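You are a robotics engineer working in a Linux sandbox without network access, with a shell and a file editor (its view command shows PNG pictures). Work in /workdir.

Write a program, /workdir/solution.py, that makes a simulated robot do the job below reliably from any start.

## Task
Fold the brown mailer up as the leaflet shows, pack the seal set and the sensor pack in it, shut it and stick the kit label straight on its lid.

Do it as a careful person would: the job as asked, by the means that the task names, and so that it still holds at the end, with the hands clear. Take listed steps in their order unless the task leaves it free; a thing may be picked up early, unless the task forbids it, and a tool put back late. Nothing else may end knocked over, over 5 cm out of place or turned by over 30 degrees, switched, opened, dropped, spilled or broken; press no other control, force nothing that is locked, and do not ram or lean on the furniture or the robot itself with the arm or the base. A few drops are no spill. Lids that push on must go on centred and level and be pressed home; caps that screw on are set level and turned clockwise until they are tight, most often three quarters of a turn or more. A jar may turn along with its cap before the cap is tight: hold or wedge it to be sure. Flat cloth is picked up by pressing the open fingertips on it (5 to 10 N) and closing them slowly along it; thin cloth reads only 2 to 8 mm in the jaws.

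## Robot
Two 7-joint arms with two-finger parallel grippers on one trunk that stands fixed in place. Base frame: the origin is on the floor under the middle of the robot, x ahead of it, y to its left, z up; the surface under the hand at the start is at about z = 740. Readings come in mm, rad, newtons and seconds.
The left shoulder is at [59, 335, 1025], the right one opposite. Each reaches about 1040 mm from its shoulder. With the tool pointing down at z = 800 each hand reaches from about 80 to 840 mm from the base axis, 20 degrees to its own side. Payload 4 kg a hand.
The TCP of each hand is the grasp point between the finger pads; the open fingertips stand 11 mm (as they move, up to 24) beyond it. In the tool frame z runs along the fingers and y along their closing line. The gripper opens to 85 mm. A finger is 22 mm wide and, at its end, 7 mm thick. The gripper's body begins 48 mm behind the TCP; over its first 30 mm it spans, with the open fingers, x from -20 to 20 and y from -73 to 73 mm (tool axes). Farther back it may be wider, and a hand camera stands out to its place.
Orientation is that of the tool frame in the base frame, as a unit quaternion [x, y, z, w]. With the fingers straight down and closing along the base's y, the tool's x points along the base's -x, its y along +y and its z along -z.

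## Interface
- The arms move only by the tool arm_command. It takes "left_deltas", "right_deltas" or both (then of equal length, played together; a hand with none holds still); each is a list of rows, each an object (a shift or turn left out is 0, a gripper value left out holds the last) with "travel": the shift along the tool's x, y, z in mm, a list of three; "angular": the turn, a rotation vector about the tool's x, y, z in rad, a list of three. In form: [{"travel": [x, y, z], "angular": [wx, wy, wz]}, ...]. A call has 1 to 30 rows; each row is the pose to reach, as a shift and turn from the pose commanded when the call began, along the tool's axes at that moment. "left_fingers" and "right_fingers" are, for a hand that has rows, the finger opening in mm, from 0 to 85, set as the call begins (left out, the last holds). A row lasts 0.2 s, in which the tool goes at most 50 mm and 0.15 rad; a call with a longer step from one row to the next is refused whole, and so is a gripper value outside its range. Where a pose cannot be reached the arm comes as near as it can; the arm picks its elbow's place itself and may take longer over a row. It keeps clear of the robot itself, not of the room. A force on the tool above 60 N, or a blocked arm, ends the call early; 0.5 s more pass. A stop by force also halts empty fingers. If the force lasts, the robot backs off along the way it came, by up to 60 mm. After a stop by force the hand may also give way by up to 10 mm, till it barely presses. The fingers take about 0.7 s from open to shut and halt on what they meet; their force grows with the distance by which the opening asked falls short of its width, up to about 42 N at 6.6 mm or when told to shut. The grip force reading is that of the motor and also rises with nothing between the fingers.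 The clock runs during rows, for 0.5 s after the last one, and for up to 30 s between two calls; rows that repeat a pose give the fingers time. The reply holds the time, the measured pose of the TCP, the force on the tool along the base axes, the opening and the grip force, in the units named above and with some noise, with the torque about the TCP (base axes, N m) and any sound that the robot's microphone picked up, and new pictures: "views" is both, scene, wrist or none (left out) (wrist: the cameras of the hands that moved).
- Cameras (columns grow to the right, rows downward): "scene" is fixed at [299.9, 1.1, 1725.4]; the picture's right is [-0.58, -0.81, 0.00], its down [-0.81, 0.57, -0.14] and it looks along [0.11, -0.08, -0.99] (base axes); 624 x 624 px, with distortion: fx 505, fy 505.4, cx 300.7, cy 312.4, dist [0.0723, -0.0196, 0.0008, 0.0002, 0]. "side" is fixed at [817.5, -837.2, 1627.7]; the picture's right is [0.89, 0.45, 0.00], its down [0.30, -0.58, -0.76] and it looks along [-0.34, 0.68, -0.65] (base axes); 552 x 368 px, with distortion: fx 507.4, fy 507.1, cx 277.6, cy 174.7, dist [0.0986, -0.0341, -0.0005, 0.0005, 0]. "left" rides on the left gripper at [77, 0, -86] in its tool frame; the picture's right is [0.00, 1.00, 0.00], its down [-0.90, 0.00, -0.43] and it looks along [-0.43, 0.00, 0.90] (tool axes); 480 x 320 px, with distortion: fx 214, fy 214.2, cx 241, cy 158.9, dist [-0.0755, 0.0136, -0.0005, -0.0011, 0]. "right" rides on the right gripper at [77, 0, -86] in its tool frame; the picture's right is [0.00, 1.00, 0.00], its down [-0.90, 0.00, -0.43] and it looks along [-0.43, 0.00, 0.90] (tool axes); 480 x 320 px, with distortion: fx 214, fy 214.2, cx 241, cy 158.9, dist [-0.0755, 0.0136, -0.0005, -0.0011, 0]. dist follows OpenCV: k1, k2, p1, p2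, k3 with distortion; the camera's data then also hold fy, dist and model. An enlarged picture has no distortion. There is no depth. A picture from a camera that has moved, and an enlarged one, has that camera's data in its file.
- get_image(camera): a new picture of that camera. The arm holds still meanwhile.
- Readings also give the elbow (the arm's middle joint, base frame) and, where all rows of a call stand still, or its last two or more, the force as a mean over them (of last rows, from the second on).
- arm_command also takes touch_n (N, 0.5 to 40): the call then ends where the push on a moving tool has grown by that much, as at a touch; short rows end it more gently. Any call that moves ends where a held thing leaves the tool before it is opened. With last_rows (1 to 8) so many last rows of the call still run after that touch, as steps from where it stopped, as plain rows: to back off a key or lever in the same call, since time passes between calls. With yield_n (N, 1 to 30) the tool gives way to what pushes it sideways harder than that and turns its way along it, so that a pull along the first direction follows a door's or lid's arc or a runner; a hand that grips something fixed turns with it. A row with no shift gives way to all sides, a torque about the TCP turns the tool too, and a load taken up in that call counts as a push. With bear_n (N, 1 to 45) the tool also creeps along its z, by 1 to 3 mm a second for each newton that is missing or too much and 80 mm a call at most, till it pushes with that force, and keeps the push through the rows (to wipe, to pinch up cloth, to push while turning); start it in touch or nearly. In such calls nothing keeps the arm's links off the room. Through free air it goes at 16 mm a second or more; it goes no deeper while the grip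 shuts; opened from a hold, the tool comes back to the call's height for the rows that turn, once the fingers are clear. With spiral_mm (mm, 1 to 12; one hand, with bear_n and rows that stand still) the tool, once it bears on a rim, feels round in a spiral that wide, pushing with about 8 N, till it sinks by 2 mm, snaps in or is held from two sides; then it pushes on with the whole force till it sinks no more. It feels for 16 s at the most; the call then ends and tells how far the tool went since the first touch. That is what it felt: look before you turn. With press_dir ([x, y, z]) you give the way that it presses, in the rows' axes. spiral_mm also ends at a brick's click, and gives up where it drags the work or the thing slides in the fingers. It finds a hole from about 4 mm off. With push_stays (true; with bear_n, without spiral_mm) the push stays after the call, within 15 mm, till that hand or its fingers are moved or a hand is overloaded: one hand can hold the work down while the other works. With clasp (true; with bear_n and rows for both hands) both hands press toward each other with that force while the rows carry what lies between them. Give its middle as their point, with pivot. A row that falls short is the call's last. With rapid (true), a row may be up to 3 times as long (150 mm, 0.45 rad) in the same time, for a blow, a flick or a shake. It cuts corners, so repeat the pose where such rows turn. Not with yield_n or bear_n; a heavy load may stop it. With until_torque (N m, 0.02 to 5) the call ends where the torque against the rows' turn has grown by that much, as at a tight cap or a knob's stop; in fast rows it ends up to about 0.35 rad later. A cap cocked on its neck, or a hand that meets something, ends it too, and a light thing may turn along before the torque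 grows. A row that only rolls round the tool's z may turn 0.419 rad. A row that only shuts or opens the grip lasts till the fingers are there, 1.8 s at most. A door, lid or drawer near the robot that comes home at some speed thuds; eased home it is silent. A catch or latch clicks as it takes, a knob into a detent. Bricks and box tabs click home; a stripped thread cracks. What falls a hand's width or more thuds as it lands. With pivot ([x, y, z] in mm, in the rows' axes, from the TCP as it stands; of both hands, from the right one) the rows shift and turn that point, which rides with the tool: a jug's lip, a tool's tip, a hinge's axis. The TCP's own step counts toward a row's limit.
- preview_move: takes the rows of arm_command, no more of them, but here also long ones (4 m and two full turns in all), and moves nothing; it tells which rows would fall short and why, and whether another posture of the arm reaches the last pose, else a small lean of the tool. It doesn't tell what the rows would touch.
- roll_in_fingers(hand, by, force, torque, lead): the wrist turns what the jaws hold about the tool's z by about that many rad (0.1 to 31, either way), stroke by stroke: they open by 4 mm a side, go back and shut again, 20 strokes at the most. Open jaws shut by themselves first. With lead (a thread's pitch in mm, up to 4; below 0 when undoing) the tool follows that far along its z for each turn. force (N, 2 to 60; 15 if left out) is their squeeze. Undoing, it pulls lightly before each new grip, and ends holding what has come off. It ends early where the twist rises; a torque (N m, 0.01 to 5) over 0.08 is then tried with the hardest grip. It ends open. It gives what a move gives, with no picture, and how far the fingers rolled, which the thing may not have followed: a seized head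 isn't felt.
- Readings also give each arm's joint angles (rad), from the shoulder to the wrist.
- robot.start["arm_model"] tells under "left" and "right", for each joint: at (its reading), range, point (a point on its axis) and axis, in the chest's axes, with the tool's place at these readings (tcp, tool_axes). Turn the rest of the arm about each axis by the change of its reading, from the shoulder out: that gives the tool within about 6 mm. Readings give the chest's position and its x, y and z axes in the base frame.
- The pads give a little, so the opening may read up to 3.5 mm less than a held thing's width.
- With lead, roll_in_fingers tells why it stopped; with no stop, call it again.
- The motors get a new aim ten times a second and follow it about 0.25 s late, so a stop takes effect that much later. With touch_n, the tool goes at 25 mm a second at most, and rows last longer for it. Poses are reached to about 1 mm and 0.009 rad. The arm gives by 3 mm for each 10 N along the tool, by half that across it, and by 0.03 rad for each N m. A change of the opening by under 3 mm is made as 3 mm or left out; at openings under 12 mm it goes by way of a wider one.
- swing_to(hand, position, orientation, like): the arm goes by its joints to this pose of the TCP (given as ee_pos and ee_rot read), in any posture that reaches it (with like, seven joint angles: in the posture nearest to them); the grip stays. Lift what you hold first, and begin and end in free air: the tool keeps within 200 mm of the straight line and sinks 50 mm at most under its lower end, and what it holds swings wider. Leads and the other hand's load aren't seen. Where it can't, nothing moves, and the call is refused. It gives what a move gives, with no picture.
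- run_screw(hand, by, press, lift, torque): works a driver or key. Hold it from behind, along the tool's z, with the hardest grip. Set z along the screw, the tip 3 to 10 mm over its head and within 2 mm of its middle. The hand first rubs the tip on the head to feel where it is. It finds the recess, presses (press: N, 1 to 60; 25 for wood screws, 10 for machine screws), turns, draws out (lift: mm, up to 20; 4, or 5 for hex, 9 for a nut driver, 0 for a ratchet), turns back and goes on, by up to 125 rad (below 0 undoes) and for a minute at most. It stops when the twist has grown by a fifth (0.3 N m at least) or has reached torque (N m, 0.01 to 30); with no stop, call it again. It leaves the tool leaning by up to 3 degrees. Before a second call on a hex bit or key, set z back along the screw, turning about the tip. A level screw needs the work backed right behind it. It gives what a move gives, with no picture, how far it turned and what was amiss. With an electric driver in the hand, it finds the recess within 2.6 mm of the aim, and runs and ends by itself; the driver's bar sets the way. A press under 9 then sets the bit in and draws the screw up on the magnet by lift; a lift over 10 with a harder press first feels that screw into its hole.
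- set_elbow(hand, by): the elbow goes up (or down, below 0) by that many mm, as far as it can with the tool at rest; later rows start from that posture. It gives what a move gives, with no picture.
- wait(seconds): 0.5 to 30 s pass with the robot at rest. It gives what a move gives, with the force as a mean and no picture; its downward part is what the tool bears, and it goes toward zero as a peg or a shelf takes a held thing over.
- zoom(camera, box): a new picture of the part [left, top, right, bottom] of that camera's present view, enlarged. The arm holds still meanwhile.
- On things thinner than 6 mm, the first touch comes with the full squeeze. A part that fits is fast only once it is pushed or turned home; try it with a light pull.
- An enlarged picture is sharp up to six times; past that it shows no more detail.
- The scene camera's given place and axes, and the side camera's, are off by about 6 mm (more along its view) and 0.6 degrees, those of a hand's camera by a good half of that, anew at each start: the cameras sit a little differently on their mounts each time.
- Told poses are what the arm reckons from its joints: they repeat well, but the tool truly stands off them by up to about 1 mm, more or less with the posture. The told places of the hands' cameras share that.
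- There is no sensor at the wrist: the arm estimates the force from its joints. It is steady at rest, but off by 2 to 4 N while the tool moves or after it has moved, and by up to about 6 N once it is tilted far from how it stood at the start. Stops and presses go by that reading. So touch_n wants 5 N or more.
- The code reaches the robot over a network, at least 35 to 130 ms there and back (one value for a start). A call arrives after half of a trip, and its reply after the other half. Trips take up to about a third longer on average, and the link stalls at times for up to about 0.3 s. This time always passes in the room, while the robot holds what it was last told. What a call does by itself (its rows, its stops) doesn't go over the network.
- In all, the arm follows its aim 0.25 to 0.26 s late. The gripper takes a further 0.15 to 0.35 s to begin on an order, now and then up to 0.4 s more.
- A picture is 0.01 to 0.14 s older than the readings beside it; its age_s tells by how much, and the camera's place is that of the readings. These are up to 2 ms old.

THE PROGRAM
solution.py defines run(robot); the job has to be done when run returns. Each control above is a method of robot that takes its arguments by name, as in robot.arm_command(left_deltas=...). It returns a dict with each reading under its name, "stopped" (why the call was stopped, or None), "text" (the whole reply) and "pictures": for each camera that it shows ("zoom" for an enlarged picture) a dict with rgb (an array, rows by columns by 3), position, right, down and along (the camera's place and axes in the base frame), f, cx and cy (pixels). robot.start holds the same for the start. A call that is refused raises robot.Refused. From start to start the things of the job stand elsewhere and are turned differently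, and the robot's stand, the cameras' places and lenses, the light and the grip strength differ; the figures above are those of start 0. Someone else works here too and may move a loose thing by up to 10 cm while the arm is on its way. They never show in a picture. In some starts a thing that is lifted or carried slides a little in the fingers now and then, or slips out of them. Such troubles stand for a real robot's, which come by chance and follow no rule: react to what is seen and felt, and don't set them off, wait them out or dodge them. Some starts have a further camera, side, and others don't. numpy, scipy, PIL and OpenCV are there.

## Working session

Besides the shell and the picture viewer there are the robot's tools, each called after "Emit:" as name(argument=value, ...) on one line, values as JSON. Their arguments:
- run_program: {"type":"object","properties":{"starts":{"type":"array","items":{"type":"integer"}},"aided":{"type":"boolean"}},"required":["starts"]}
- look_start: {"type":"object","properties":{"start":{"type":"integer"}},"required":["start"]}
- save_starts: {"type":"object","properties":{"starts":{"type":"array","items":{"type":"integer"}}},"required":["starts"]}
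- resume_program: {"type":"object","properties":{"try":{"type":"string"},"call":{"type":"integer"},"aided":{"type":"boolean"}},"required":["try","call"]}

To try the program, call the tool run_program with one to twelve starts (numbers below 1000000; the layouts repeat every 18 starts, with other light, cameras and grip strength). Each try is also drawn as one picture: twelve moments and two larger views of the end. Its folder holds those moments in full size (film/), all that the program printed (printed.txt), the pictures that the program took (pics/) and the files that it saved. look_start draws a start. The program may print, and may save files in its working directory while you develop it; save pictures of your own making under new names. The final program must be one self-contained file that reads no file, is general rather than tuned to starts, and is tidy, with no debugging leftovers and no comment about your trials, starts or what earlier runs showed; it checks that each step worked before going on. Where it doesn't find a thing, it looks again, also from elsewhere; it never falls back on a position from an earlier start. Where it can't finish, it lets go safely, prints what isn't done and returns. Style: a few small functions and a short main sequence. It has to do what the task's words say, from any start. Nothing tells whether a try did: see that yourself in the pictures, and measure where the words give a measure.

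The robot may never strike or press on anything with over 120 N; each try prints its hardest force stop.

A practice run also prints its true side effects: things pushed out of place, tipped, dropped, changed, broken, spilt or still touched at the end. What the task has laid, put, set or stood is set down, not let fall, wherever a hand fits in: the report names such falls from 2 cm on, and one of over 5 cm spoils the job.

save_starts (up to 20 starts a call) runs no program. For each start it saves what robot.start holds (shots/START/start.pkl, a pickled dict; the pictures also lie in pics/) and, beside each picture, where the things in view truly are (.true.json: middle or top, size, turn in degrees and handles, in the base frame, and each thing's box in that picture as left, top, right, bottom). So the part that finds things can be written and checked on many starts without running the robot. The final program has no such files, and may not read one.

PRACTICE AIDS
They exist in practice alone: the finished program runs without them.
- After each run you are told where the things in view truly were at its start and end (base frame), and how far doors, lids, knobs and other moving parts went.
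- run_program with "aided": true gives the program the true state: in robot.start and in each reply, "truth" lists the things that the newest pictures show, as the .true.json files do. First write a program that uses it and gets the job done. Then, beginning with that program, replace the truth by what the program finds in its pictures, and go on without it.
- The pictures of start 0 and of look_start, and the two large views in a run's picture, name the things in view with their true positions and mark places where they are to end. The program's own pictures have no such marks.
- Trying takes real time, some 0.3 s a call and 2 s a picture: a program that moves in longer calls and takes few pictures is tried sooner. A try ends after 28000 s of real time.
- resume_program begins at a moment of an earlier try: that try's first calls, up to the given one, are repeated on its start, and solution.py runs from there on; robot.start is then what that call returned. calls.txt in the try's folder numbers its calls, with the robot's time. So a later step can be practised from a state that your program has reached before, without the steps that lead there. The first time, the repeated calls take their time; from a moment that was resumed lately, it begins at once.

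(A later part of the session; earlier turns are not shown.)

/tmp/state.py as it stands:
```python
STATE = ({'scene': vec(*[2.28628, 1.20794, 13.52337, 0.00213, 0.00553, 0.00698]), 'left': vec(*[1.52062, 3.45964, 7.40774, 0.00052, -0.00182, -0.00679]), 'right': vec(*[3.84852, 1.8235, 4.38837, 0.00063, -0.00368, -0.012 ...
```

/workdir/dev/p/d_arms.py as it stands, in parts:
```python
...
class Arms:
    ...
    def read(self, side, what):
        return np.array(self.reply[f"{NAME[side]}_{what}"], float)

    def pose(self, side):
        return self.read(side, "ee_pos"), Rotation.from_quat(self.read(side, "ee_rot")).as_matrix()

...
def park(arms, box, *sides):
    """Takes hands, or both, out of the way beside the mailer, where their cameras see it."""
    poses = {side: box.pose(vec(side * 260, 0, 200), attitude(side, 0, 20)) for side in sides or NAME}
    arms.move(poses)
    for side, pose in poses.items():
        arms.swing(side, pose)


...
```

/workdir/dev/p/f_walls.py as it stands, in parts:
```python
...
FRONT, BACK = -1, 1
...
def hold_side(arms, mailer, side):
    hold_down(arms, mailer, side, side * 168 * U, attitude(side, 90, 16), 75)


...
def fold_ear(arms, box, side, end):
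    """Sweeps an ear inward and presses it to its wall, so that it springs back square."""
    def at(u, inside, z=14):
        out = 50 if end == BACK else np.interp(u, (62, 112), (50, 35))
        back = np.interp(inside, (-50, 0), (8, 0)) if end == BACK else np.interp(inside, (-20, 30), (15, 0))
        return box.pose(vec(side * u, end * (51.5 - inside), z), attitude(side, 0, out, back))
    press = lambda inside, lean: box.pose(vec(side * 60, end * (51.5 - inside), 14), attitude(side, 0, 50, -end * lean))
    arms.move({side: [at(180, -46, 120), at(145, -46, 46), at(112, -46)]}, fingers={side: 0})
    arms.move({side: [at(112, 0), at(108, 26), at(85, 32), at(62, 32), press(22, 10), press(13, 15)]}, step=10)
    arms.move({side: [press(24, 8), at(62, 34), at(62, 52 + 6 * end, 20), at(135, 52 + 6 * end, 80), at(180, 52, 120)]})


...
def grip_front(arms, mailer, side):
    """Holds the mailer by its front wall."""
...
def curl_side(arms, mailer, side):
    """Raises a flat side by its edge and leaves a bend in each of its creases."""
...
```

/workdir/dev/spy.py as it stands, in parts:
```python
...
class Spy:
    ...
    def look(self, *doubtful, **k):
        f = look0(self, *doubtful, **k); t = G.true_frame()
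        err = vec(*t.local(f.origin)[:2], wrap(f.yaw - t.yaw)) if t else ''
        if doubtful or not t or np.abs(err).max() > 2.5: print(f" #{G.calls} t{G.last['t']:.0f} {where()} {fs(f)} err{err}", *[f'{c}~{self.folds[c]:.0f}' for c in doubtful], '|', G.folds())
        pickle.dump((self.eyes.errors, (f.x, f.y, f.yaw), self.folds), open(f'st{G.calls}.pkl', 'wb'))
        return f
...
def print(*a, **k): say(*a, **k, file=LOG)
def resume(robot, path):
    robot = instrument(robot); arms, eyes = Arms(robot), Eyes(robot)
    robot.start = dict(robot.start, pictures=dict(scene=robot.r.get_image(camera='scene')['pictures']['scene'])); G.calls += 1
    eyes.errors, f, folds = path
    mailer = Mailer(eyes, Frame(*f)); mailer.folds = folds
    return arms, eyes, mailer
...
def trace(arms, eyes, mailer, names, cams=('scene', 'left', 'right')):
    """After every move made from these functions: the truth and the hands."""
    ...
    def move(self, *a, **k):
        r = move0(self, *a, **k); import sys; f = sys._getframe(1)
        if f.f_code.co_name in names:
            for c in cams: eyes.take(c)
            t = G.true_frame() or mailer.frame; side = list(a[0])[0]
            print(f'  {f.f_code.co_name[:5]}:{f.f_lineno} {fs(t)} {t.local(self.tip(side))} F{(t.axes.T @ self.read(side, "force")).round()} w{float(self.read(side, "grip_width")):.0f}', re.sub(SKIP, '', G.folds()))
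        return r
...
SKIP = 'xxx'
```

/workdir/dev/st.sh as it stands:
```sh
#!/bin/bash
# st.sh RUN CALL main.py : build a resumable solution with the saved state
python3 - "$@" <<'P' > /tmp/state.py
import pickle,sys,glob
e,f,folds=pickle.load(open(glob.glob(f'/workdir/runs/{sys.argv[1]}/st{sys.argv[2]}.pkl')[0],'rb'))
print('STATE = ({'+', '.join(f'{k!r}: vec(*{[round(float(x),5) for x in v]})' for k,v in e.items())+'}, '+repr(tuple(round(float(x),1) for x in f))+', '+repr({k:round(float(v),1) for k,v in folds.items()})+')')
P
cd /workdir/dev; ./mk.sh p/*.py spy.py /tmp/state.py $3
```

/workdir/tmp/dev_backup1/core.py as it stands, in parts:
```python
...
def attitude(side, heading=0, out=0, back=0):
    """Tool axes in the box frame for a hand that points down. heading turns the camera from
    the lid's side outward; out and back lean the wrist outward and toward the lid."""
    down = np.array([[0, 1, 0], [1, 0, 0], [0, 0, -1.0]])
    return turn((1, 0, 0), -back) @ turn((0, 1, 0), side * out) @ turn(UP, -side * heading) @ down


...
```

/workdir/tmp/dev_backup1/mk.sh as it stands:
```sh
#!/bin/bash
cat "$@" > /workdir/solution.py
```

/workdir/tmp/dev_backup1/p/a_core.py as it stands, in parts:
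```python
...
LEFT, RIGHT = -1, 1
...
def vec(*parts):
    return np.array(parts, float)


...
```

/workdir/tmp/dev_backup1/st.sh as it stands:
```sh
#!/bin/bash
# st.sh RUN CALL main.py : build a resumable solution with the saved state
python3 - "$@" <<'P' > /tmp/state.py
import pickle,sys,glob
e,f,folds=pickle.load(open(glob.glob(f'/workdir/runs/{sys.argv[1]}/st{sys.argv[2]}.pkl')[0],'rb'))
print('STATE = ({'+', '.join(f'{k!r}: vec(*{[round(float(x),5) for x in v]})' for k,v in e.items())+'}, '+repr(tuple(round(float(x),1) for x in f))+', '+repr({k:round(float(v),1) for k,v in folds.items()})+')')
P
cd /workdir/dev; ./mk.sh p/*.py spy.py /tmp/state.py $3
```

View /workdir/runs/051_start0/film.png

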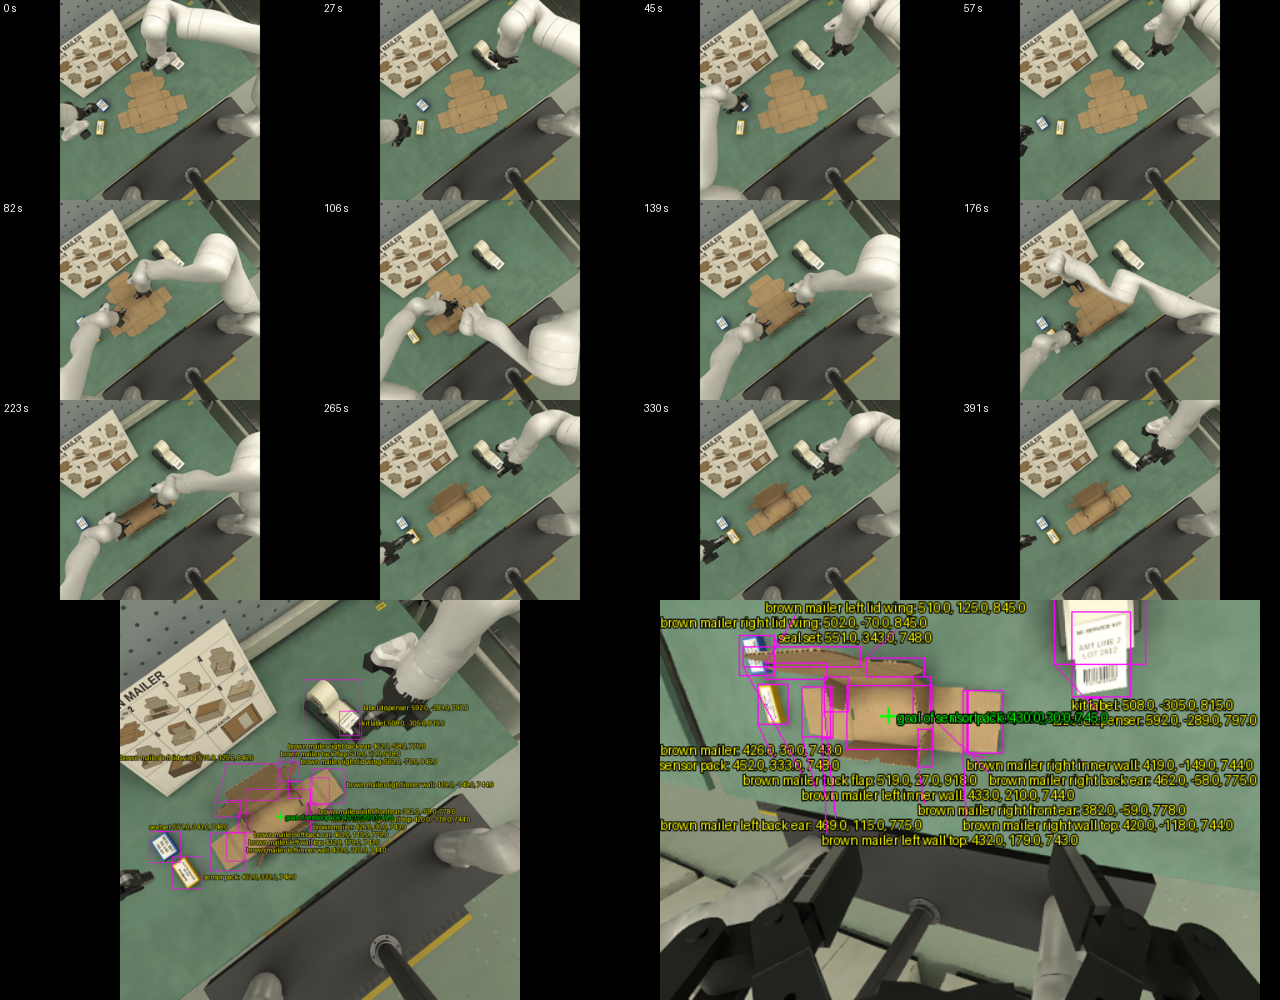

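```bash
cd /workdir/dev; cat > t2.py <<'E'
def run(robot):
    global SKIP; SKIP = r'\b(lid|r[fb]e|tuck)=\S+ ?'
    arms, eyes, mailer = resume(robot, STATE)
    park(arms, mailer.frame)
    hold_side(arms, mailer, RIGHT)
    box = mailer.look(); side, end = LEFT, FRONT
    def at(u, inside, z=14):
        out = 50 if end == BACK else np.interp(u, (62, 112), (50, 35))
        back = np.interp(inside, (-50, 0), (8, 0)) if end == BACK else np.interp(inside, (-20, 30), (15, 0))
        return box.pose(vec(side * u, end * (51.5 - inside), z), attitude(side, 0, out, back))
    trace(arms, eyes, mailer, ('run',), ['scene', 'left', 'right', 'side'])
    for p in [at(180, -46, 120), at(145, -46, 46), at(112, -46), at(112,-30), at(112,-15), at(112, 0), at(108, 26), at(85, 32)]:
        arms.move({side: [p, p]}, fingers={side: 0}, step=10)
E
./st.sh 051_start0 143 t2.py; grep -n "^14[3-9]\|^15[0-9]" ../runs/051_start0/joints.txt | cut -c1-150
```

```text
99:144 hold_down:665 l [418. 301. 963.] -0.33 0.26 -0.14 1.92 -0.35 1.06 0.38 F[-1.  2.  2.] w74 | r [ 416. -139.  787.] 0.24 0.61 -0.07 2.10 -0.61 0.
100:146 hold_down:667 l [418. 301. 963.] -0.33 0.26 -0.14 1.92 -0.35 1.06 0.38 F[-1.  2.  2.] w74 | r [ 416. -138.  760.] 0.21 0.68 -0.11 2.11 -0.64 0
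101:147 hold_down:668 l [418. 301. 963.] -0.33 0.26 -0.14 1.92 -0.35 1.06 0.38 F[-1.  2.  2.] w74 | r [ 417. -137.  758.] 0.21 0.69 -0.11 2.10 -0.64 0
102:149 fold_ear:754 l [325. 161. 773.] -0.29 0.81 -0.36 2.24 -0.77 0.52 0.67 F[-2.  3.  4.] w0 | r [ 417. -137.  758.] 0.21 0.69 -0.11 2.10 -0.65 0.3
103:150 fold_ear:755 l [383. 114. 770.] -0.41 1.03 -0.50 2.07 -0.86 0.58 0.80 F[-0.  2.  4.] w0 | r [ 417. -137.  758.] 0.21 0.69 -0.11 2.10 -0.65 0.3
104:151 fold_ear:756 l [418. 228. 880.] -0.47 0.52 -0.35 2.07 -0.63 0.79 0.66 F[-1.  2.  2.] w0 | r [ 417. -137.  758.] 0.21 0.69 -0.11 2.10 -0.65 0.3
105:153 fold_ear:754 l [522. 164. 769.] -0.38 1.06 -0.38 1.66 -0.70 0.86 0.68 F[-2.  2.  2.] w0 | r [ 417. -137.  758.] 0.21 0.69 -0.11 2.10 -0.65 0.3
106:154 fold_ear:755 l [456. 113. 770.] -0.70 1.27 -0.95 2.15 -0.92 0.01 1.33 F[-2.  2.  2.] w0 | r [ 417. -137.  758.] 0.21 0.69 -0.11 2.10 -0.65 0.3
107:155 fold_ear:756 l [423. 234. 876.] -0.71 0.73 -0.49 2.03 -0.68 0.87 0.86 F[-2.  2.  2.] w0 | r [ 417. -137.  758.] 0.21 0.69 -0.11 2.10 -0.65 0.3
108:156 withdraw:676 l [423. 234. 945.] -0.73 0.56 -0.50 1.98 -0.67 1.05 0.73 F[-1.  2.  3.] w0 | r [ 416. -138.  816.] 0.29 0.54 -0.00 2.09 -0.58 0.5
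109:157 withdraw:676 l [423. 233. 986.] -0.74 0.48 -0.51 1.94 -0.68 1.15 0.67 F[-2.  1.  2.] w0 | r [ 416. -137.  868.] 0.34 0.42 0.07 2.04 -0.49 0.67
110:158 park:472 l [425. 302. 963.] -0.51 0.30 -0.38 1.88 -0.27 1.05 0.30 F[0. 3. 0.] w0 | r [ 415. -234.  963.] -0.20 0.24 -0.20 1.95 -0.37 0.98 0.20
111:159 park:474 l [425. 302. 963.] -0.34 0.28 -0.16 1.89 -0.34 1.07 0.38 F[-0.  1.  0.] w0 | r [ 415. -234.  962.] -0.19 0.24 -0.20 1.95 -0.37 0.98 0
```

Emit:
resume_program(try="051_start0", call=143, aided=true)

```text
start 0: the program ran to its end; ended at 295 s after 49 calls; force stops 0; side effects: sk box right inner is still touched; picture: runs/052_start0/film.png
truly, at the start (base frame, mm): brown mailer middle [368.0, -28.0, 741.0], turned -108.0 degrees; seal set middle [571.0, 192.0, 748.0], turned -169.0 degrees; brown mailer inside top [371.0, -29.0, 743.0], turned -108.0 degrees; sensor pack middle [469.0, 273.0, 748.0], turned 141.0 degrees; kit label middle [508.0, -305.0, 815.0], turned -79.0 degrees; brown mailer right lid wing middle [488.0, -171.0, 741.0], turned to 0.0 degrees (shut 90.0, open 0.0); label dispenser middle [592.0, -289.0, 797.0], turned -79.0 degrees; brown mailer lid middle [518.0, -78.0, 741.0], turned to -0.0 degrees (shut 90.0, open 0.0); brown mailer tuck flap middle [589.0, -102.0, 741.0], turned to -0.0 degrees (shut 90.0, open 0.0); brown mailer right back ear middle [408.0, -155.0, 741.0], turned to 0.0 degrees (shut 90.0, open 0.0); brown mailer back wall middle [444.0, -53.0, 741.0], turned to -0.0 degrees (shut 90.0, open 0.0); brown mailer left inner wall middle [424.0, 142.0, 741.0], turned to -0.0 degrees (shut 90.0, open 0.0); brown mailer left wall top middle [415.0, 113.0, 741.0], turned to -0.0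 degrees (shut 90.0, open 0.0); brown mailer left lid wing middle [549.0, 14.0, 741.0], turned to 0.0 degrees (shut 90.0, open 0.0); brown mailer right outer wall middle [331.0, -139.0, 741.0], turned to -0.0 degrees (shut 90.0, open 0.0); brown mailer left outer wall middle [405.0, 83.0, 741.0], turned to -0.0 degrees (shut 90.0, open 0.0)
truly, at the end (base frame, mm): brown mailer middle [420.0, 34.0, 743.0], turned -91.0 degrees; seal set middle [551.0, 343.0, 748.0], turned -180.0 degrees; brown mailer inside top [424.0, 34.0, 745.0], turned -91.0 degrees; sensor pack middle [452.0, 333.0, 748.0], turned -180.0 degrees; kit label middle [508.0, -305.0, 815.0], turned -79.0 degrees; brown mailer right inner wall middle [417.0, -146.0, 741.0], turned to 0.8 degrees (shut 90.0, open 0.0); brown mailer right wall top middle [418.0, -115.0, 741.0], turned to -0.7 degrees (shut 90.0, open 0.0); brown mailer left outer wall middle [422.0, 151.0, 745.0], turned to -1.0 degrees (shut 90.0, open 0.0); brown mailer left front ear middle [350.0, 138.0, 766.0], turned to -35.0 degrees (shut 90.0, open 0.0); brown mailer right outer wall middle [418.0, -83.0, 742.0], turned to 1.0 degrees (shut 90.0, open 0.0); brown mailer left wall top middle [423.0, 182.0, 745.0], turned to 0.9 degrees (shut 90.0, open 0.0); brown mailer left inner wall middle [424.0, 213.0, 746.0], turned to 1.0 degrees (shut 90.0, open 0.0); brown mailer right front ear middle [379.0, -57.0, 774.0], turned to 74.7 degrees (shut 90.0, open 0.0); brown mailer left back ear middle [490.0, 138.0, 768.0], turned to -20.4 degrees (shut 90.0, open 0.0); brown mailer right back ear middle [458.0, -55.0, 775.0], turned to 84.8 degrees (shut 90.0, open 0.0); brown mailer front wall middle [359.0, 34.0, 770.0], turned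 to 70.6 degrees (shut 90.0, open 0.0)
truly, parts that move: brown mailer right lid wing turns from 90 (shut) to 0 (open) degrees: 0 at the start, 0 to 0.1 on the way, 0.1 at the end; brown mailer lid turns from 90 (shut) to 0 (open) degrees: -0 at the start, -0.2 to 38.5 on the way, 9.6 at the end; brown mailer tuck flap turns from 90 (shut) to 0 (open) degrees: -0 at the start, -0 to 4.7 on the way, 1.3 at the end; brown mailer right back ear turns from 90 (shut) to 0 (open) degrees: 0 at the start, -36.8 to 167.4 on the way, 84.8 at the end; brown mailer back wall turns from 90 (shut) to 0 (open) degrees: -0 at the start, -1.3 to 152.7 on the way, 70.1 at the end; brown mailer left inner wall turns from 90 (shut) to 0 (open) degrees: -0 at the start, -0 to 1.8 on the way, 1 at the end; brown mailer left wall top turns from 90 (shut) to 0 (open) degrees: -0 at the start, -0.8 to 1.2 on the way, 0.9 at the end; brown mailer left lid wing turns from 90 (shut) to 0 (open) degrees: 0 at the start, 0 to 0.2 on the way, 0.1 at the end
```

```bash
cd /workdir/runs; cat 052_start0/log.txt; ls 052_start0/pics | tail -40 | tr '\n' ' '; cat ../dev/sheet.py ../dev/off.py
```

```text
  run:1212 (417,34,-90) [-180.   -98.6  120.5] F[-2. -1.  2.] w0 B=70 lfe=-32 
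  run:1212 (417,34,-90) [-145.3  -99.1   45.7] F[-3. -1.  2.] w0 F=71 lfe=-32 
  run:1212 (420,33,-91) [-112.4 -103.2   14.2] F[-3. -1.  2.] w0 F=64 lfe=-62 rO=3
  run:1212 (420,34,-91) [-111.7  -86.5   14.3] F[-2. -0.  3.] w0 F=70 lfe=-60 
  run:1212 (420,34,-91) [-112.5  -71.7   14.4] F[-1. -1.  2.] w0 F=71 lfe=-46 lbe=-20 
  run:1212 (420,34,-91) [-112.5  -56.7   14.6] F[-1. -2.  2.] w0 F=71 lfe=-35 lbe=-20 
  run:1212 (420,34,-91) [-108.7  -30.7   14.3] F[-4. -1.  2.] w0 F=71 lfe=-35 lbe=-20 
  run:1212 (420,34,-91) [-85.7 -24.1  14.2] F[-2. -1.  1.] w0 F=71 lfe=-35 lbe=-20 
201_scene.json 201_scene.png 202_left.json 202_left.png 203_right.json 203_right.png 204_side.json 204_side.png 206_scene.json 206_scene.png 207_left.json 207_left.png 208_right.json 208_right.png 209_side.json 209_side.png 211_scene.json 211_scene.png 212_left.json 212_left.png 213_right.json 213_right.png 214_side.json 214_side.png 216_scene.json 216_scene.png 217_left.json 217_left.png 218_right.json 218_right.png 219_side.json 219_side.png 221_scene.json 221_scene.png 222_left.json 222_left.png 223_right.json 223_right.png 224_side.json 224_side.png import sys,glob,os
from PIL import Image
d=sorted(glob.glob('/workdir/runs/*'),key=lambda p:int(os.path.basename(p).split('_')[0]))[-1]
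a=sys.argv[1:]
if a and a[0][0]=='r': d=glob.glob('/workdir/runs/'+a.pop(0)[1:]+'*')[0]
fs=sorted(glob.glob(d+'/s*.jpg'))
if a: fs=[fs[int(i)] for i in a]
n=len(fs); cols=min(n,4 if n>6 else 3); rows=-(-n//cols); S=min(624,1600//cols)
W=Image.new('RGB',(cols*S,rows*S))
for j,f in enumerate(fs):
    im=Image.open(f); k=S/max(im.size); im=im.resize((int(im.size[0]*k),int(im.size[1]*k)),Image.LANCZOS); W.paste(im,((j%cols)*S,(j//cols)*S))
W.save('/workdir/tmp/sheet.png'); print(d,n)
"""Offline helpers: exec this."""
import pickle,json,glob,time,sys,os
exec(''.join(open(f).read() for f in sorted(glob.glob('/workdir/dev/p/*.py'))))
np.set_printoptions(precision=1,suppress=True,linewidth=200)
def mk(p,centre,radius,cell): return View(p,np.array(p['position']),np.array([p['right'],p['down'],p['along']]).T,centre,radius,cell)
def load(path):
    p=json.load(open(path+'.json')); p['rgb']=cv2.imread(path+'.png')[...,::-1].copy(); return p
def flat_rgb(p,v):
    n=len(v.seen['table']); t=np.arange(n)*v.cell; G=np.dstack([*np.meshgrid(v.corner[0]+t,v.corner[1]+t),np.full((n,n),v.level)])
    r=((G-v.eye)@v.axes); x,y=r[...,0]/r[...,2],r[...,1]/r[...,2]; k=p.get('dist',[0]*5); r2=x*x+y*y; b=1+r2*(k[0]+r2*k[1])
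    return cv2.remap(p['rgb'][...,::-1].copy(),(p['cx']+p['f']*x*b).astype('f4'),(p['cy']+p.get('fy',p['f'])*y*b).astype('f4'),1)
def upright(im): return im[::-1,::-1].swapaxes(0,1).copy()
def draw(p,v,f,B,pts=(),k=1):
    im=cv2.resize(flat_rgb(p,v),None,fx=k,fy=k,interpolation=cv2.INTER_CUBIC); px=lambda q:((q-v.corner)/v.cell+.5)*k-.5
    for o in v.outlines(f,B): cv2.polylines(im,[np.int32(px(o)*16)],True,(255,255,0),1,cv2.LINE_AA,4)
    for q in pts: cv2.circle(im,tuple(np.int32(px(q)*16)),12,(0,0,255),-1,cv2.LINE_AA,4)
    return upright(im)
def shot(i):
    S=pickle.load(open(f'/workdir/shots/{i}/start.pkl','rb')); T={t['name']:t for f in glob.glob(f'/workdir/shots/{i}/pics/*.true.json') for t in json.load(open(f))['things']}
    return S,T
def sheet(ims,cols,path='/workdir/tmp/a.png'):
    ims=list(ims)+[ims[0]*0]*(-len(ims)%cols); cv2.imwrite(path,np.vstack([np.hstack(ims[k:k+cols]) for k in range(0,len(ims),cols)]))
```

```bash
cd /workdir/dev; python3 - <<'P'
s=open('p/f_walls.py').read()
s=s.replace("[at(180, -46, 120), at(145, -46, 46), at(112, -46)]","[at(180, -60, 120), at(145, -60, 46), at(112, -60)]")
open('p/f_walls.py','w').write(s)
P
ls ../runs/051_start3/st2*.pkl; grep "^22[0-9]\|^23[0-9]\|^24[0-3]" ../runs/051_start3/joints.txt | cut -c1-200
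```

```text
../runs/051_start3/st20.pkl
../runs/051_start3/st203.pkl
../runs/051_start3/st224.pkl
../runs/051_start3/st226.pkl
../runs/051_start3/st230.pkl
../runs/051_start3/st243.pkl
../runs/051_start3/st244.pkl
../runs/051_start3/st257.pkl
../runs/051_start3/st258.pkl
../runs/051_start3/st271.pkl
../runs/051_start3/st272.pkl
../runs/051_start3/st285.pkl
220 park:472 l [425. 268. 962.] -0.30 0.28 -0.22 1.89 -0.34 1.04 0.30 F[-1. -2.  0.] w26 | r [ 408. -269.  963.] -0.29 0.23 -0.19 1.96 -0.36 1.01 0.27 F[-0.  1. -1.] w30 |
221 park:474 l [425. 268. 962.] -0.30 0.28 -0.22 1.89 -0.34 1.04 0.30 F[-1. -2. -0.] w26 | r [ 409. -268.  963.] -0.29 0.23 -0.19 1.96 -0.36 1.01 0.27 F[ 0.  1. -1.] w30 |
225 grip_front:804 l [368.  75. 864.] 0.36 0.41 -0.11 2.13 -0.57 0.53 -1.51 F[ 0. -0. -0.] w50 | r [ 408. -268.  963.] -0.29 0.23 -0.19 1.96 -0.36 1.01 0.27 F[ 0.  0. -1.] w30 |
227 grip_front:806 l [367.  44. 793.] 0.36 0.61 -0.21 2.14 -0.69 0.30 -1.42 F[-1.  0.  1.] w50 | r [ 408. -268.  963.] -0.29 0.23 -0.19 1.96 -0.36 1.01 0.27 F[ 1.  1. -1.] w30 |
228 grip_front:807 l [367.  44. 793.] 0.36 0.61 -0.22 2.14 -0.69 0.29 -1.42 F[-1.  0.  0.] w3 | r [ 408. -268.  963.] -0.29 0.23 -0.19 1.96 -0.36 1.01 0.27 F[ 1.  0. -1.] w30 |
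229 grip_front:808 l [368.  43. 793.] 0.37 0.61 -0.21 2.14 -0.69 0.29 -1.42 F[-1. -1.  9.] w3 | r [ 408. -268.  963.] -0.29 0.23 -0.19 1.96 -0.36 1.01 0.27 F[ 0.  0. -1.] w30 |
231 curl_side:829 l [368.  43. 793.] 0.37 0.61 -0.21 2.14 -0.69 0.29 -1.42 F[-2. -1. 11.] w3 | r [ 383. -207.  873.] -0.04 0.34 -0.23 2.16 -0.29 0.61 0.03 F[1. 2. 0.] w30 |
232 lift_edge:684 l [368.  43. 793.] 0.37 0.61 -0.21 2.14 -0.69 0.29 -1.42 F[-1. -2.  9.] w3 | r [ 385. -198.  768.] 0.14 0.61 -0.16 2.22 -0.18 0.28 -0.13 F[2. 2. 0.] w44 |
233 lift_edge:685 l [368.  45. 793.] 0.36 0.61 -0.22 2.14 -0.69 0.29 -1.41 F[-1.  1. 11.] w3 | r [ 386. -185.  765.] 0.22 0.62 -0.13 2.20 -0.18 0.28 -0.18 F[ 1. -8.  4.] w45 |
234 lift_edge:690 l [368.  46. 793.] 0.35 0.61 -0.22 2.14 -0.69 0.29 -1.41 F[-1.  5. 10.] w3 | r [ 386. -172.  800.] 0.27 0.53 -0.10 2.17 -0.18 0.41 -0.23 F[ 1. -7.  4.] w45 |
235 lift_edge:691 l [368.  43. 793.] 0.36 0.61 -0.21 2.14 -0.69 0.29 -1.42 F[-0. -2. 11.] w3 | r [ 385. -196.  832.] 0.17 0.43 -0.12 2.17 -0.17 0.50 -0.17 F[-0.  3. -0.] w44 |
236 curl_side:831 l [368.  43. 793.] 0.37 0.61 -0.21 2.14 -0.69 0.29 -1.42 F[-0. -2. 10.] w3 | r [ 392. -198.  770.] -0.04 0.63 -0.28 2.22 -0.29 0.27 0.06 F[ 1.  2. -0.] w47 |
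237 curl_side:832 l [369.  45. 793.] 0.35 0.61 -0.22 2.14 -0.69 0.29 -1.41 F[-1.  3.  8.] w3 | r [ 394. -140.  808.] 0.17 0.54 -0.21 2.15 -0.30 0.39 -0.11 F[-1. -1.  0.] w46 |
238 curl_side:835 l [368.  43. 793.] 0.37 0.61 -0.21 2.14 -0.69 0.29 -1.42 F[ 1. -2.  8.] w3 | r [389. -49. 825.] 0.78 0.47 0.07 2.27 -0.32 0.02 -0.40 F[ 0. -1.  0.] w24 |
239 curl_side:836 l [368.  43. 793.] 0.37 0.61 -0.21 2.14 -0.68 0.29 -1.42 F[ 1. -1.  6.] w3 | r [ 389. -129.  893.] 0.36 0.24 -0.11 2.24 -0.24 0.37 -0.25 F[3. 2. 0.] w24 |
240 park:472 l [368.  43. 793.] 0.37 0.61 -0.21 2.14 -0.68 0.29 -1.42 F[ 0. -2.  9.] w3 | r [ 407. -270.  962.] -0.18 0.21 -0.04 1.98 -0.40 1.02 0.32 F[ 1.  3. -1.] w24 |
241 park:474 l [368.  43. 793.] 0.37 0.61 -0.21 2.14 -0.69 0.29 -1.42 F[-1. -3.  9.] w3 | r [ 407. -270.  962.] -0.21 0.22 -0.09 1.98 -0.39 1.01 0.31 F[0. 2. 0.] w24 |
```

```bash
cd /workdir/dev; cat > t2.py <<'E'
def run(robot):
    global SKIP; SKIP = r'\b(lid|[lr][fb]e|tuck|l[OTI])=\S+ ?'
    arms, eyes, mailer = resume(robot, STATE)
    park(arms, mailer.frame)
    grip_front(arms, mailer, LEFT)
    trace(arms, eyes, mailer, ('lift_edge', 'curl_side'), ['scene', 'right', 'side'])
    curl_side(arms, mailer, RIGHT)
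E
./st.sh 051_start3 224 t2.py; ls ../runs/051_start3/pics | grep side | head -3
```

```text
000_side.json
000_side.png
```

Emit:
resume_program(try="051_start3", call=224, aided=true)

```text
start 3: the program ran to its end; ended at 455 s after 50 calls; force stops 0; side effects: sk box front is still touched; picture: runs/053_start3/film.png
truly, at the start (base frame, mm): brown mailer middle [340.0, -116.0, 741.0], turned -103.0 degrees; seal set middle [569.0, 50.0, 748.0], turned -91.0 degrees; brown mailer inside top [344.0, -117.0, 743.0], turned -103.0 degrees; sensor pack middle [483.0, 130.0, 748.0], turned -122.0 degrees; kit label middle [465.0, -415.0, 815.0], turned -127.0 degrees; brown mailer left inner wall middle [380.0, 59.0, 741.0], turned to -0.0 degrees (shut 90.0, open 0.0); brown mailer left wall top middle [373.0, 29.0, 741.0], turned to -0.0 degrees (shut 90.0, open 0.0); brown mailer left back ear middle [440.0, -29.0, 741.0], turned to 0.0 degrees (shut 90.0, open 0.0); brown mailer left outer wall middle [366.0, -2.0, 741.0], turned to -0.0 degrees (shut 90.0, open 0.0); brown mailer left lid wing middle [517.0, -56.0, 741.0], turned to 0.0 degrees (shut 90.0, open 0.0); label dispenser middle [533.0, -466.0, 797.0], turned -127.0 degrees; brown mailer left front ear middle [287.0, 6.0, 741.0], turned to -0.0 degrees (shut 90.0, open 0.0); brown mailer right lid wing middle [473.0, -247.0, 741.0], turned to 0.0 degrees (shut 90.0, open 0.0); brown mailer right back ear middle [393.0, -239.0, 741.0], turned to 0.0 degrees (shut 90.0, open 0.0); brown mailer back wall middle [418.0, -134.0, 741.0], turned to -0.0 degrees (shut 90.0, open 0.0); brown mailer right inner wall middle [300.0, -292.0, 741.0], turned to -0.0 degrees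 (shut 90.0, open 0.0)
truly, at the end (base frame, mm): brown mailer middle [418.0, -1.0, 742.0], turned -92.0 degrees; seal set middle [540.0, 301.0, 748.0], turned -180.0 degrees; brown mailer inside top [422.0, -1.0, 743.0], turned -92.0 degrees; sensor pack middle [538.0, 390.0, 748.0], turned -180.0 degrees; kit label middle [465.0, -415.0, 815.0], turned -127.0 degrees; brown mailer front wall middle [367.0, 1.0, 770.0], turned to 89.7 degrees (shut 90.0, open 0.0); brown mailer left front ear middle [392.0, 86.0, 769.0], turned to 89.4 degrees (shut 90.0, open 0.0); brown mailer left wall top middle [421.0, 85.0, 799.0], turned to 82.3 degrees (shut 90.0, open 0.0); brown mailer left inner wall middle [421.0, 81.0, 772.0], turned to 96.9 degrees (shut 90.0, open 0.0); brown mailer left outer wall middle [421.0, 88.0, 770.0], turned to 89.5 degrees (shut 90.0, open 0.0); brown mailer left back ear middle [451.0, 83.0, 769.0], turned to 89.4 degrees (shut 90.0, open 0.0); brown mailer back wall middle [470.0, -2.0, 770.0], turned to 88.7 degrees (shut 90.0, open 0.0); brown mailer lid middle [464.0, -2.0, 848.0], turned to 9.5 degrees (shut 90.0, open 0.0); brown mailer left lid wing middle [467.0, 95.0, 848.0], turned to 1.0 degrees (shut 90.0, open 0.0); brown mailer right front ear middle [385.0, -90.0, 769.0], turned to 75.0 degrees (shut 90.0, open 0.0); brown mailer right back ear middle [445.0, -89.0, 769.0], turned to 84.3 degrees (shut 90.0, open 0.0)
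truly, parts that move: brown mailer left inner wall turns from 90 (shut) to 0 (open) degrees: -0 at the start, -0 to 108.3 on the way, 96.9 at the end; brown mailer left wall top turns from 90 (shut) to 0 (open) degrees: -0 at the start, -0.8 to 92.6 on the way, 82.3 at the end; brown mailer left back ear turns from 90 (shut) to 0 (open) degrees: 0 at the start, -36.1 to 169.6 on the way, 89.4 at the end; brown mailer left outer wall turns from 90 (shut) to 0 (open) degrees: -0 at the start, -3.7 to 89.9 on the way, 89.5 at the end; brown mailer left lid wing turns from 90 (shut) to 0 (open) degrees: 0 at the start, 0 to 1.1 on the way, 1 at the end; brown mailer left front ear turns from 90 (shut) to 0 (open) degrees: -0 at the start, -42.5 to 172 on the way, 89.4 at the end; brown mailer right lid wing turns from 90 (shut) to 0 (open) degrees: 0 at the start, 0 to 0.1 on the way, 0.1 at the end; brown mailer right back ear turns from 90 (shut) to 0 (open) degrees: 0 at the start, -36.1 to 163.9 on the way, 84.3 at the end
```

```bash
cd /workdir/runs; cat 053_start3/log.txt; cd 053_start3/pics; python3 - <<'P'
import glob,cv2,numpy as np
fs=sorted(glob.glob('*_side.png'))[-9:]; fr=sorted(glob.glob('*_right.png'))[-10:]
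print(fs,fr)
ims=[cv2.resize(cv2.imread(f),(480,320)) for f in fs[1:7]]+[cv2.imread(f) for f in fr[1:7]]
cv2.imwrite('/workdir/tmp/a.png',np.vstack([np.hstack(ims[k:k+3]) for k in range(0,12,3)]))
P
```

```text
  curl_:829 (417,-1,-92) [200.4 -28.4 109.7] F[ 1. -0. -0.] w30 F=90 B=89 
  lift_:684 (417,-1,-92) [195.1 -26.8   6.6] F[-3.  2.  1.] w44 F=90 B=89 
  lift_:685 (418,2,-92) [184.3 -26.    2.9] F[9. 1. 3.] w46 F=90 B=89 
  lift_:690 (418,3,-92) [172.5 -26.8  38.1] F[7. 1. 3.] w45 F=90 rT=15 rI=24
  lift_:691 (418,-0,-92) [192.9 -28.3  70.6] F[-2.  0.  1.] w44 F=90 B=89 rI=6
  curl_:831 (418,-1,-92) [192.1 -20.9   8.7] F[-1.  0. -0.] w47 F=90 B=89 rI=6
  curl_:832 (419,2,-92) [136.4 -21.5  47.2] F[ 0. -1. -2.] w46 F=90 rO=12 rT=33 rI=27
  curl_:835 (418,-0,-92) [ 42.3 -21.6  63.1] F[-3.  1. -0.] w24 F=90 B=89 
  curl_:836 (418,-0,-92) [122.3 -21.2 129.5] F[-3. -1. -1.] w24 F=90 B=89 
 #50 t455 curl_side:840 (417,-1,268) err[ 0.3 -1.4 -0.3] right outer~3 | F=90 B=89 lid=10 lfe=89 rfe=75 lbe=89 rbe=84 lO=90 lT=82 lI=97
['276_side.png', '280_side.png', '284_side.png', '288_side.png', '292_side.png', '296_side.png', '300_side.png', '304_side.png', '308_side.png'] ['275_right.png', '279_right.png', '283_right.png', '287_right.png', '291_right.png', '295_right.png', '299_right.png', '303_right.png', '307_right.png', '312_right.png']
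```

View /workdir/tmp/a.png

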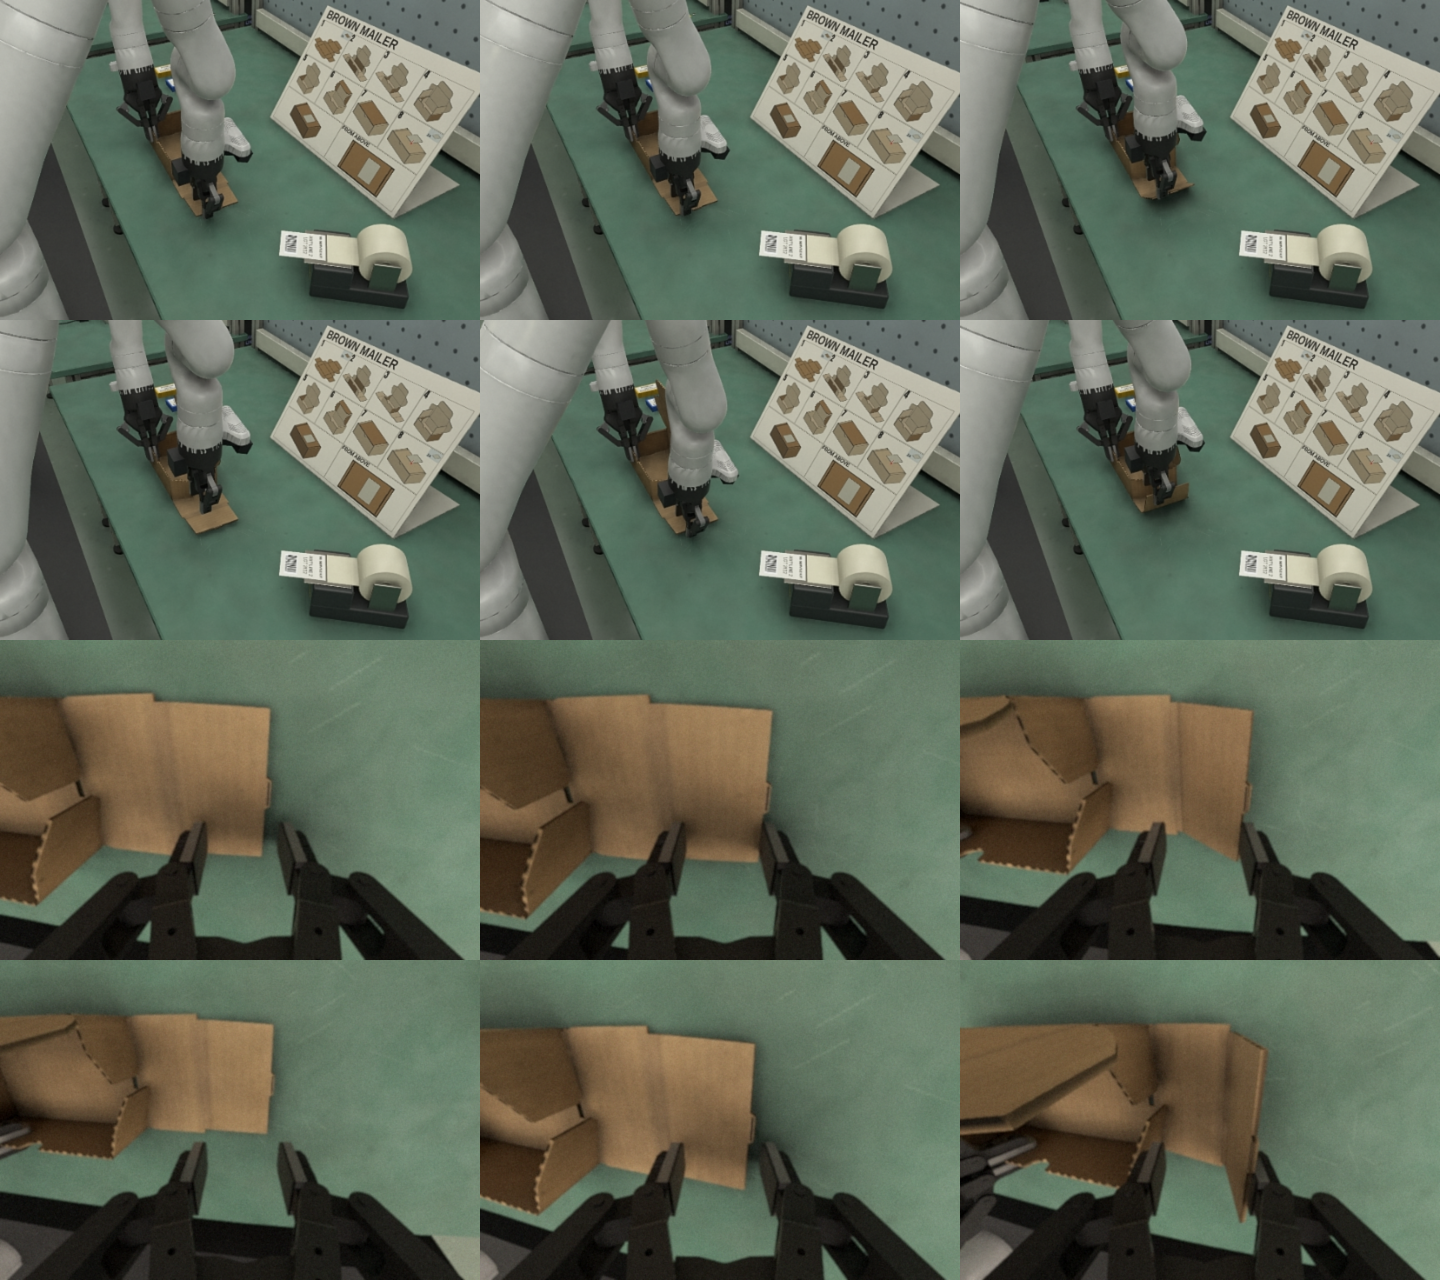

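```bash
cd /workdir/runs/053_start3/pics; python3 - <<'P'
import glob,cv2,numpy as np
fs=sorted(glob.glob('*_side.png'))[-9:]; fr=sorted(glob.glob('*_right.png'))[-10:]
ims=[cv2.imread(f) for f in fr[7:10]]
cv2.imwrite('/workdir/tmp/a.png',np.hstack(ims))
P
grep -n "def curl\|def roll\|def side" -A28 /workdir/dev/fold.py | head -90
```

```text
131:def roll_side(arms, box, side, g):
132-    out = side * U; frame = box
133-    arms.move({side: box.pose(vec(side * 200, -26, 110), attitude(side, 0, 14))})
134-    edge_lift(arms, box, side, 0, 14, 30, vec(side * 206.5, -25, 0), out, 60, 8, 40, g)
135-    hinge = vec(side * 88, -18, 1.4)
136-    def at(s, z, lean, opening, finger, back=0):
137-        return frame.pose(hinge + s * out + z * UP, attitude(side, 0, lean, back), opening, finger * out)
138-    top = lambda a, w: at(52 + 61.5 * cos(a), max(61.5 * sin(a) - 19, 1.5), 14, w, 1)
139-    arms.move({side: [at(128, 40, 14, 46, 1), at(126, 2, 14, 46, 1)]}, fingers={side: 46})
140-    arms.move({side: [top(a, 46) for a in steps(15, 75, 5)]}, step=6); g.snap(frame, 'top75', save=False)
141-    arms.move({side: [top(75, 24)] * 3 + [at(58 + 44 * cos(a), 44 * sin(a), 14, 24, 1) for a in steps(80, 105, 5)]}, fingers={side: 24}, step=6); g.snap(frame, 'top105', save=False)
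142-    arms.move({side: [at(68 * cos(a), 68 * sin(a), 14, 24, 1, np.interp(a, (50, 100), (0, -18))) for a in steps(45, 120, 5)]}, step=6); g.state(arms, frame, 'L'); g.snap(frame, 'L')
143-    arms.move({side: [at(-10, 88, 14, 24, 1, -18), at(30, 100, 14, 24, 1, -18), at(45, 125, 14, 24, 1, -12)]}); g.snap(frame, 'free', save=False)
144-    push = lambda s, z, lean=15, w=55, back=-17: at(s, z, lean, w, -1, back)
145-    arms.move({side: [push(85, 125, back=-5), push(85, 85, back=-5)]}, fingers={side: 55})
146-    arms.move({side: [push(45, 85, back=-12), push(0, 88), push(-25, 80)]}, step=10); g.snap(frame, 'up', save=False)
147-    arms.move({side: [push(-44, 64)]}, step=8); g.snap(frame, 'over', save=False)
148-    arms.move({side: [push(-50, 52), push(-50, 38, 0)]}, step=8); g.state(arms, frame, 'down'); g.snap(frame, 'down', save=False)
149-    for w, z in ((36, 30), (22, 30), (12, 30), (8, 30)):
150-        arms.move({side: [push(min(1.5, w / 2 - 3.5) - w, z, 0, w, -17)] * 4}, fingers={side: w})
151-    g.state(arms, frame, f'w{w}'); g.snap(frame, f'w{w}', save=False)
152-    arms.move({side: push(-7.5, 21, 0, 8, -17)}, step=3); g.state(arms, frame, 'drag'); g.snap(frame, 'drag', save=False)
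153-    arms.move({side: [arms.aim[side]] * 3}, fingers={side: 26})
154-    rise(arms, side, by=56); g.snap(frame, 'free', save=False)
155-    press = lambda z: frame.pose(vec(side * 81, -14, z), attitude(side, 0, 6, -18))
156-    arms.move({side: [press(80)] * 4}, fingers={side: 0})
157-    for z in (57, 50, 44):
158-        arms.move({side: [press(z + 4), press(z), press(z)]}, step=8); g.state(arms, frame, f'press{z}'); g.snap(frame, save=False)
159-    arms.move({side: [press(70), frame.pose(vec(side * 130, -40, 110), attitude(side, 0, 6, -18))]}); g.snap(frame, 'free', save=False)
```

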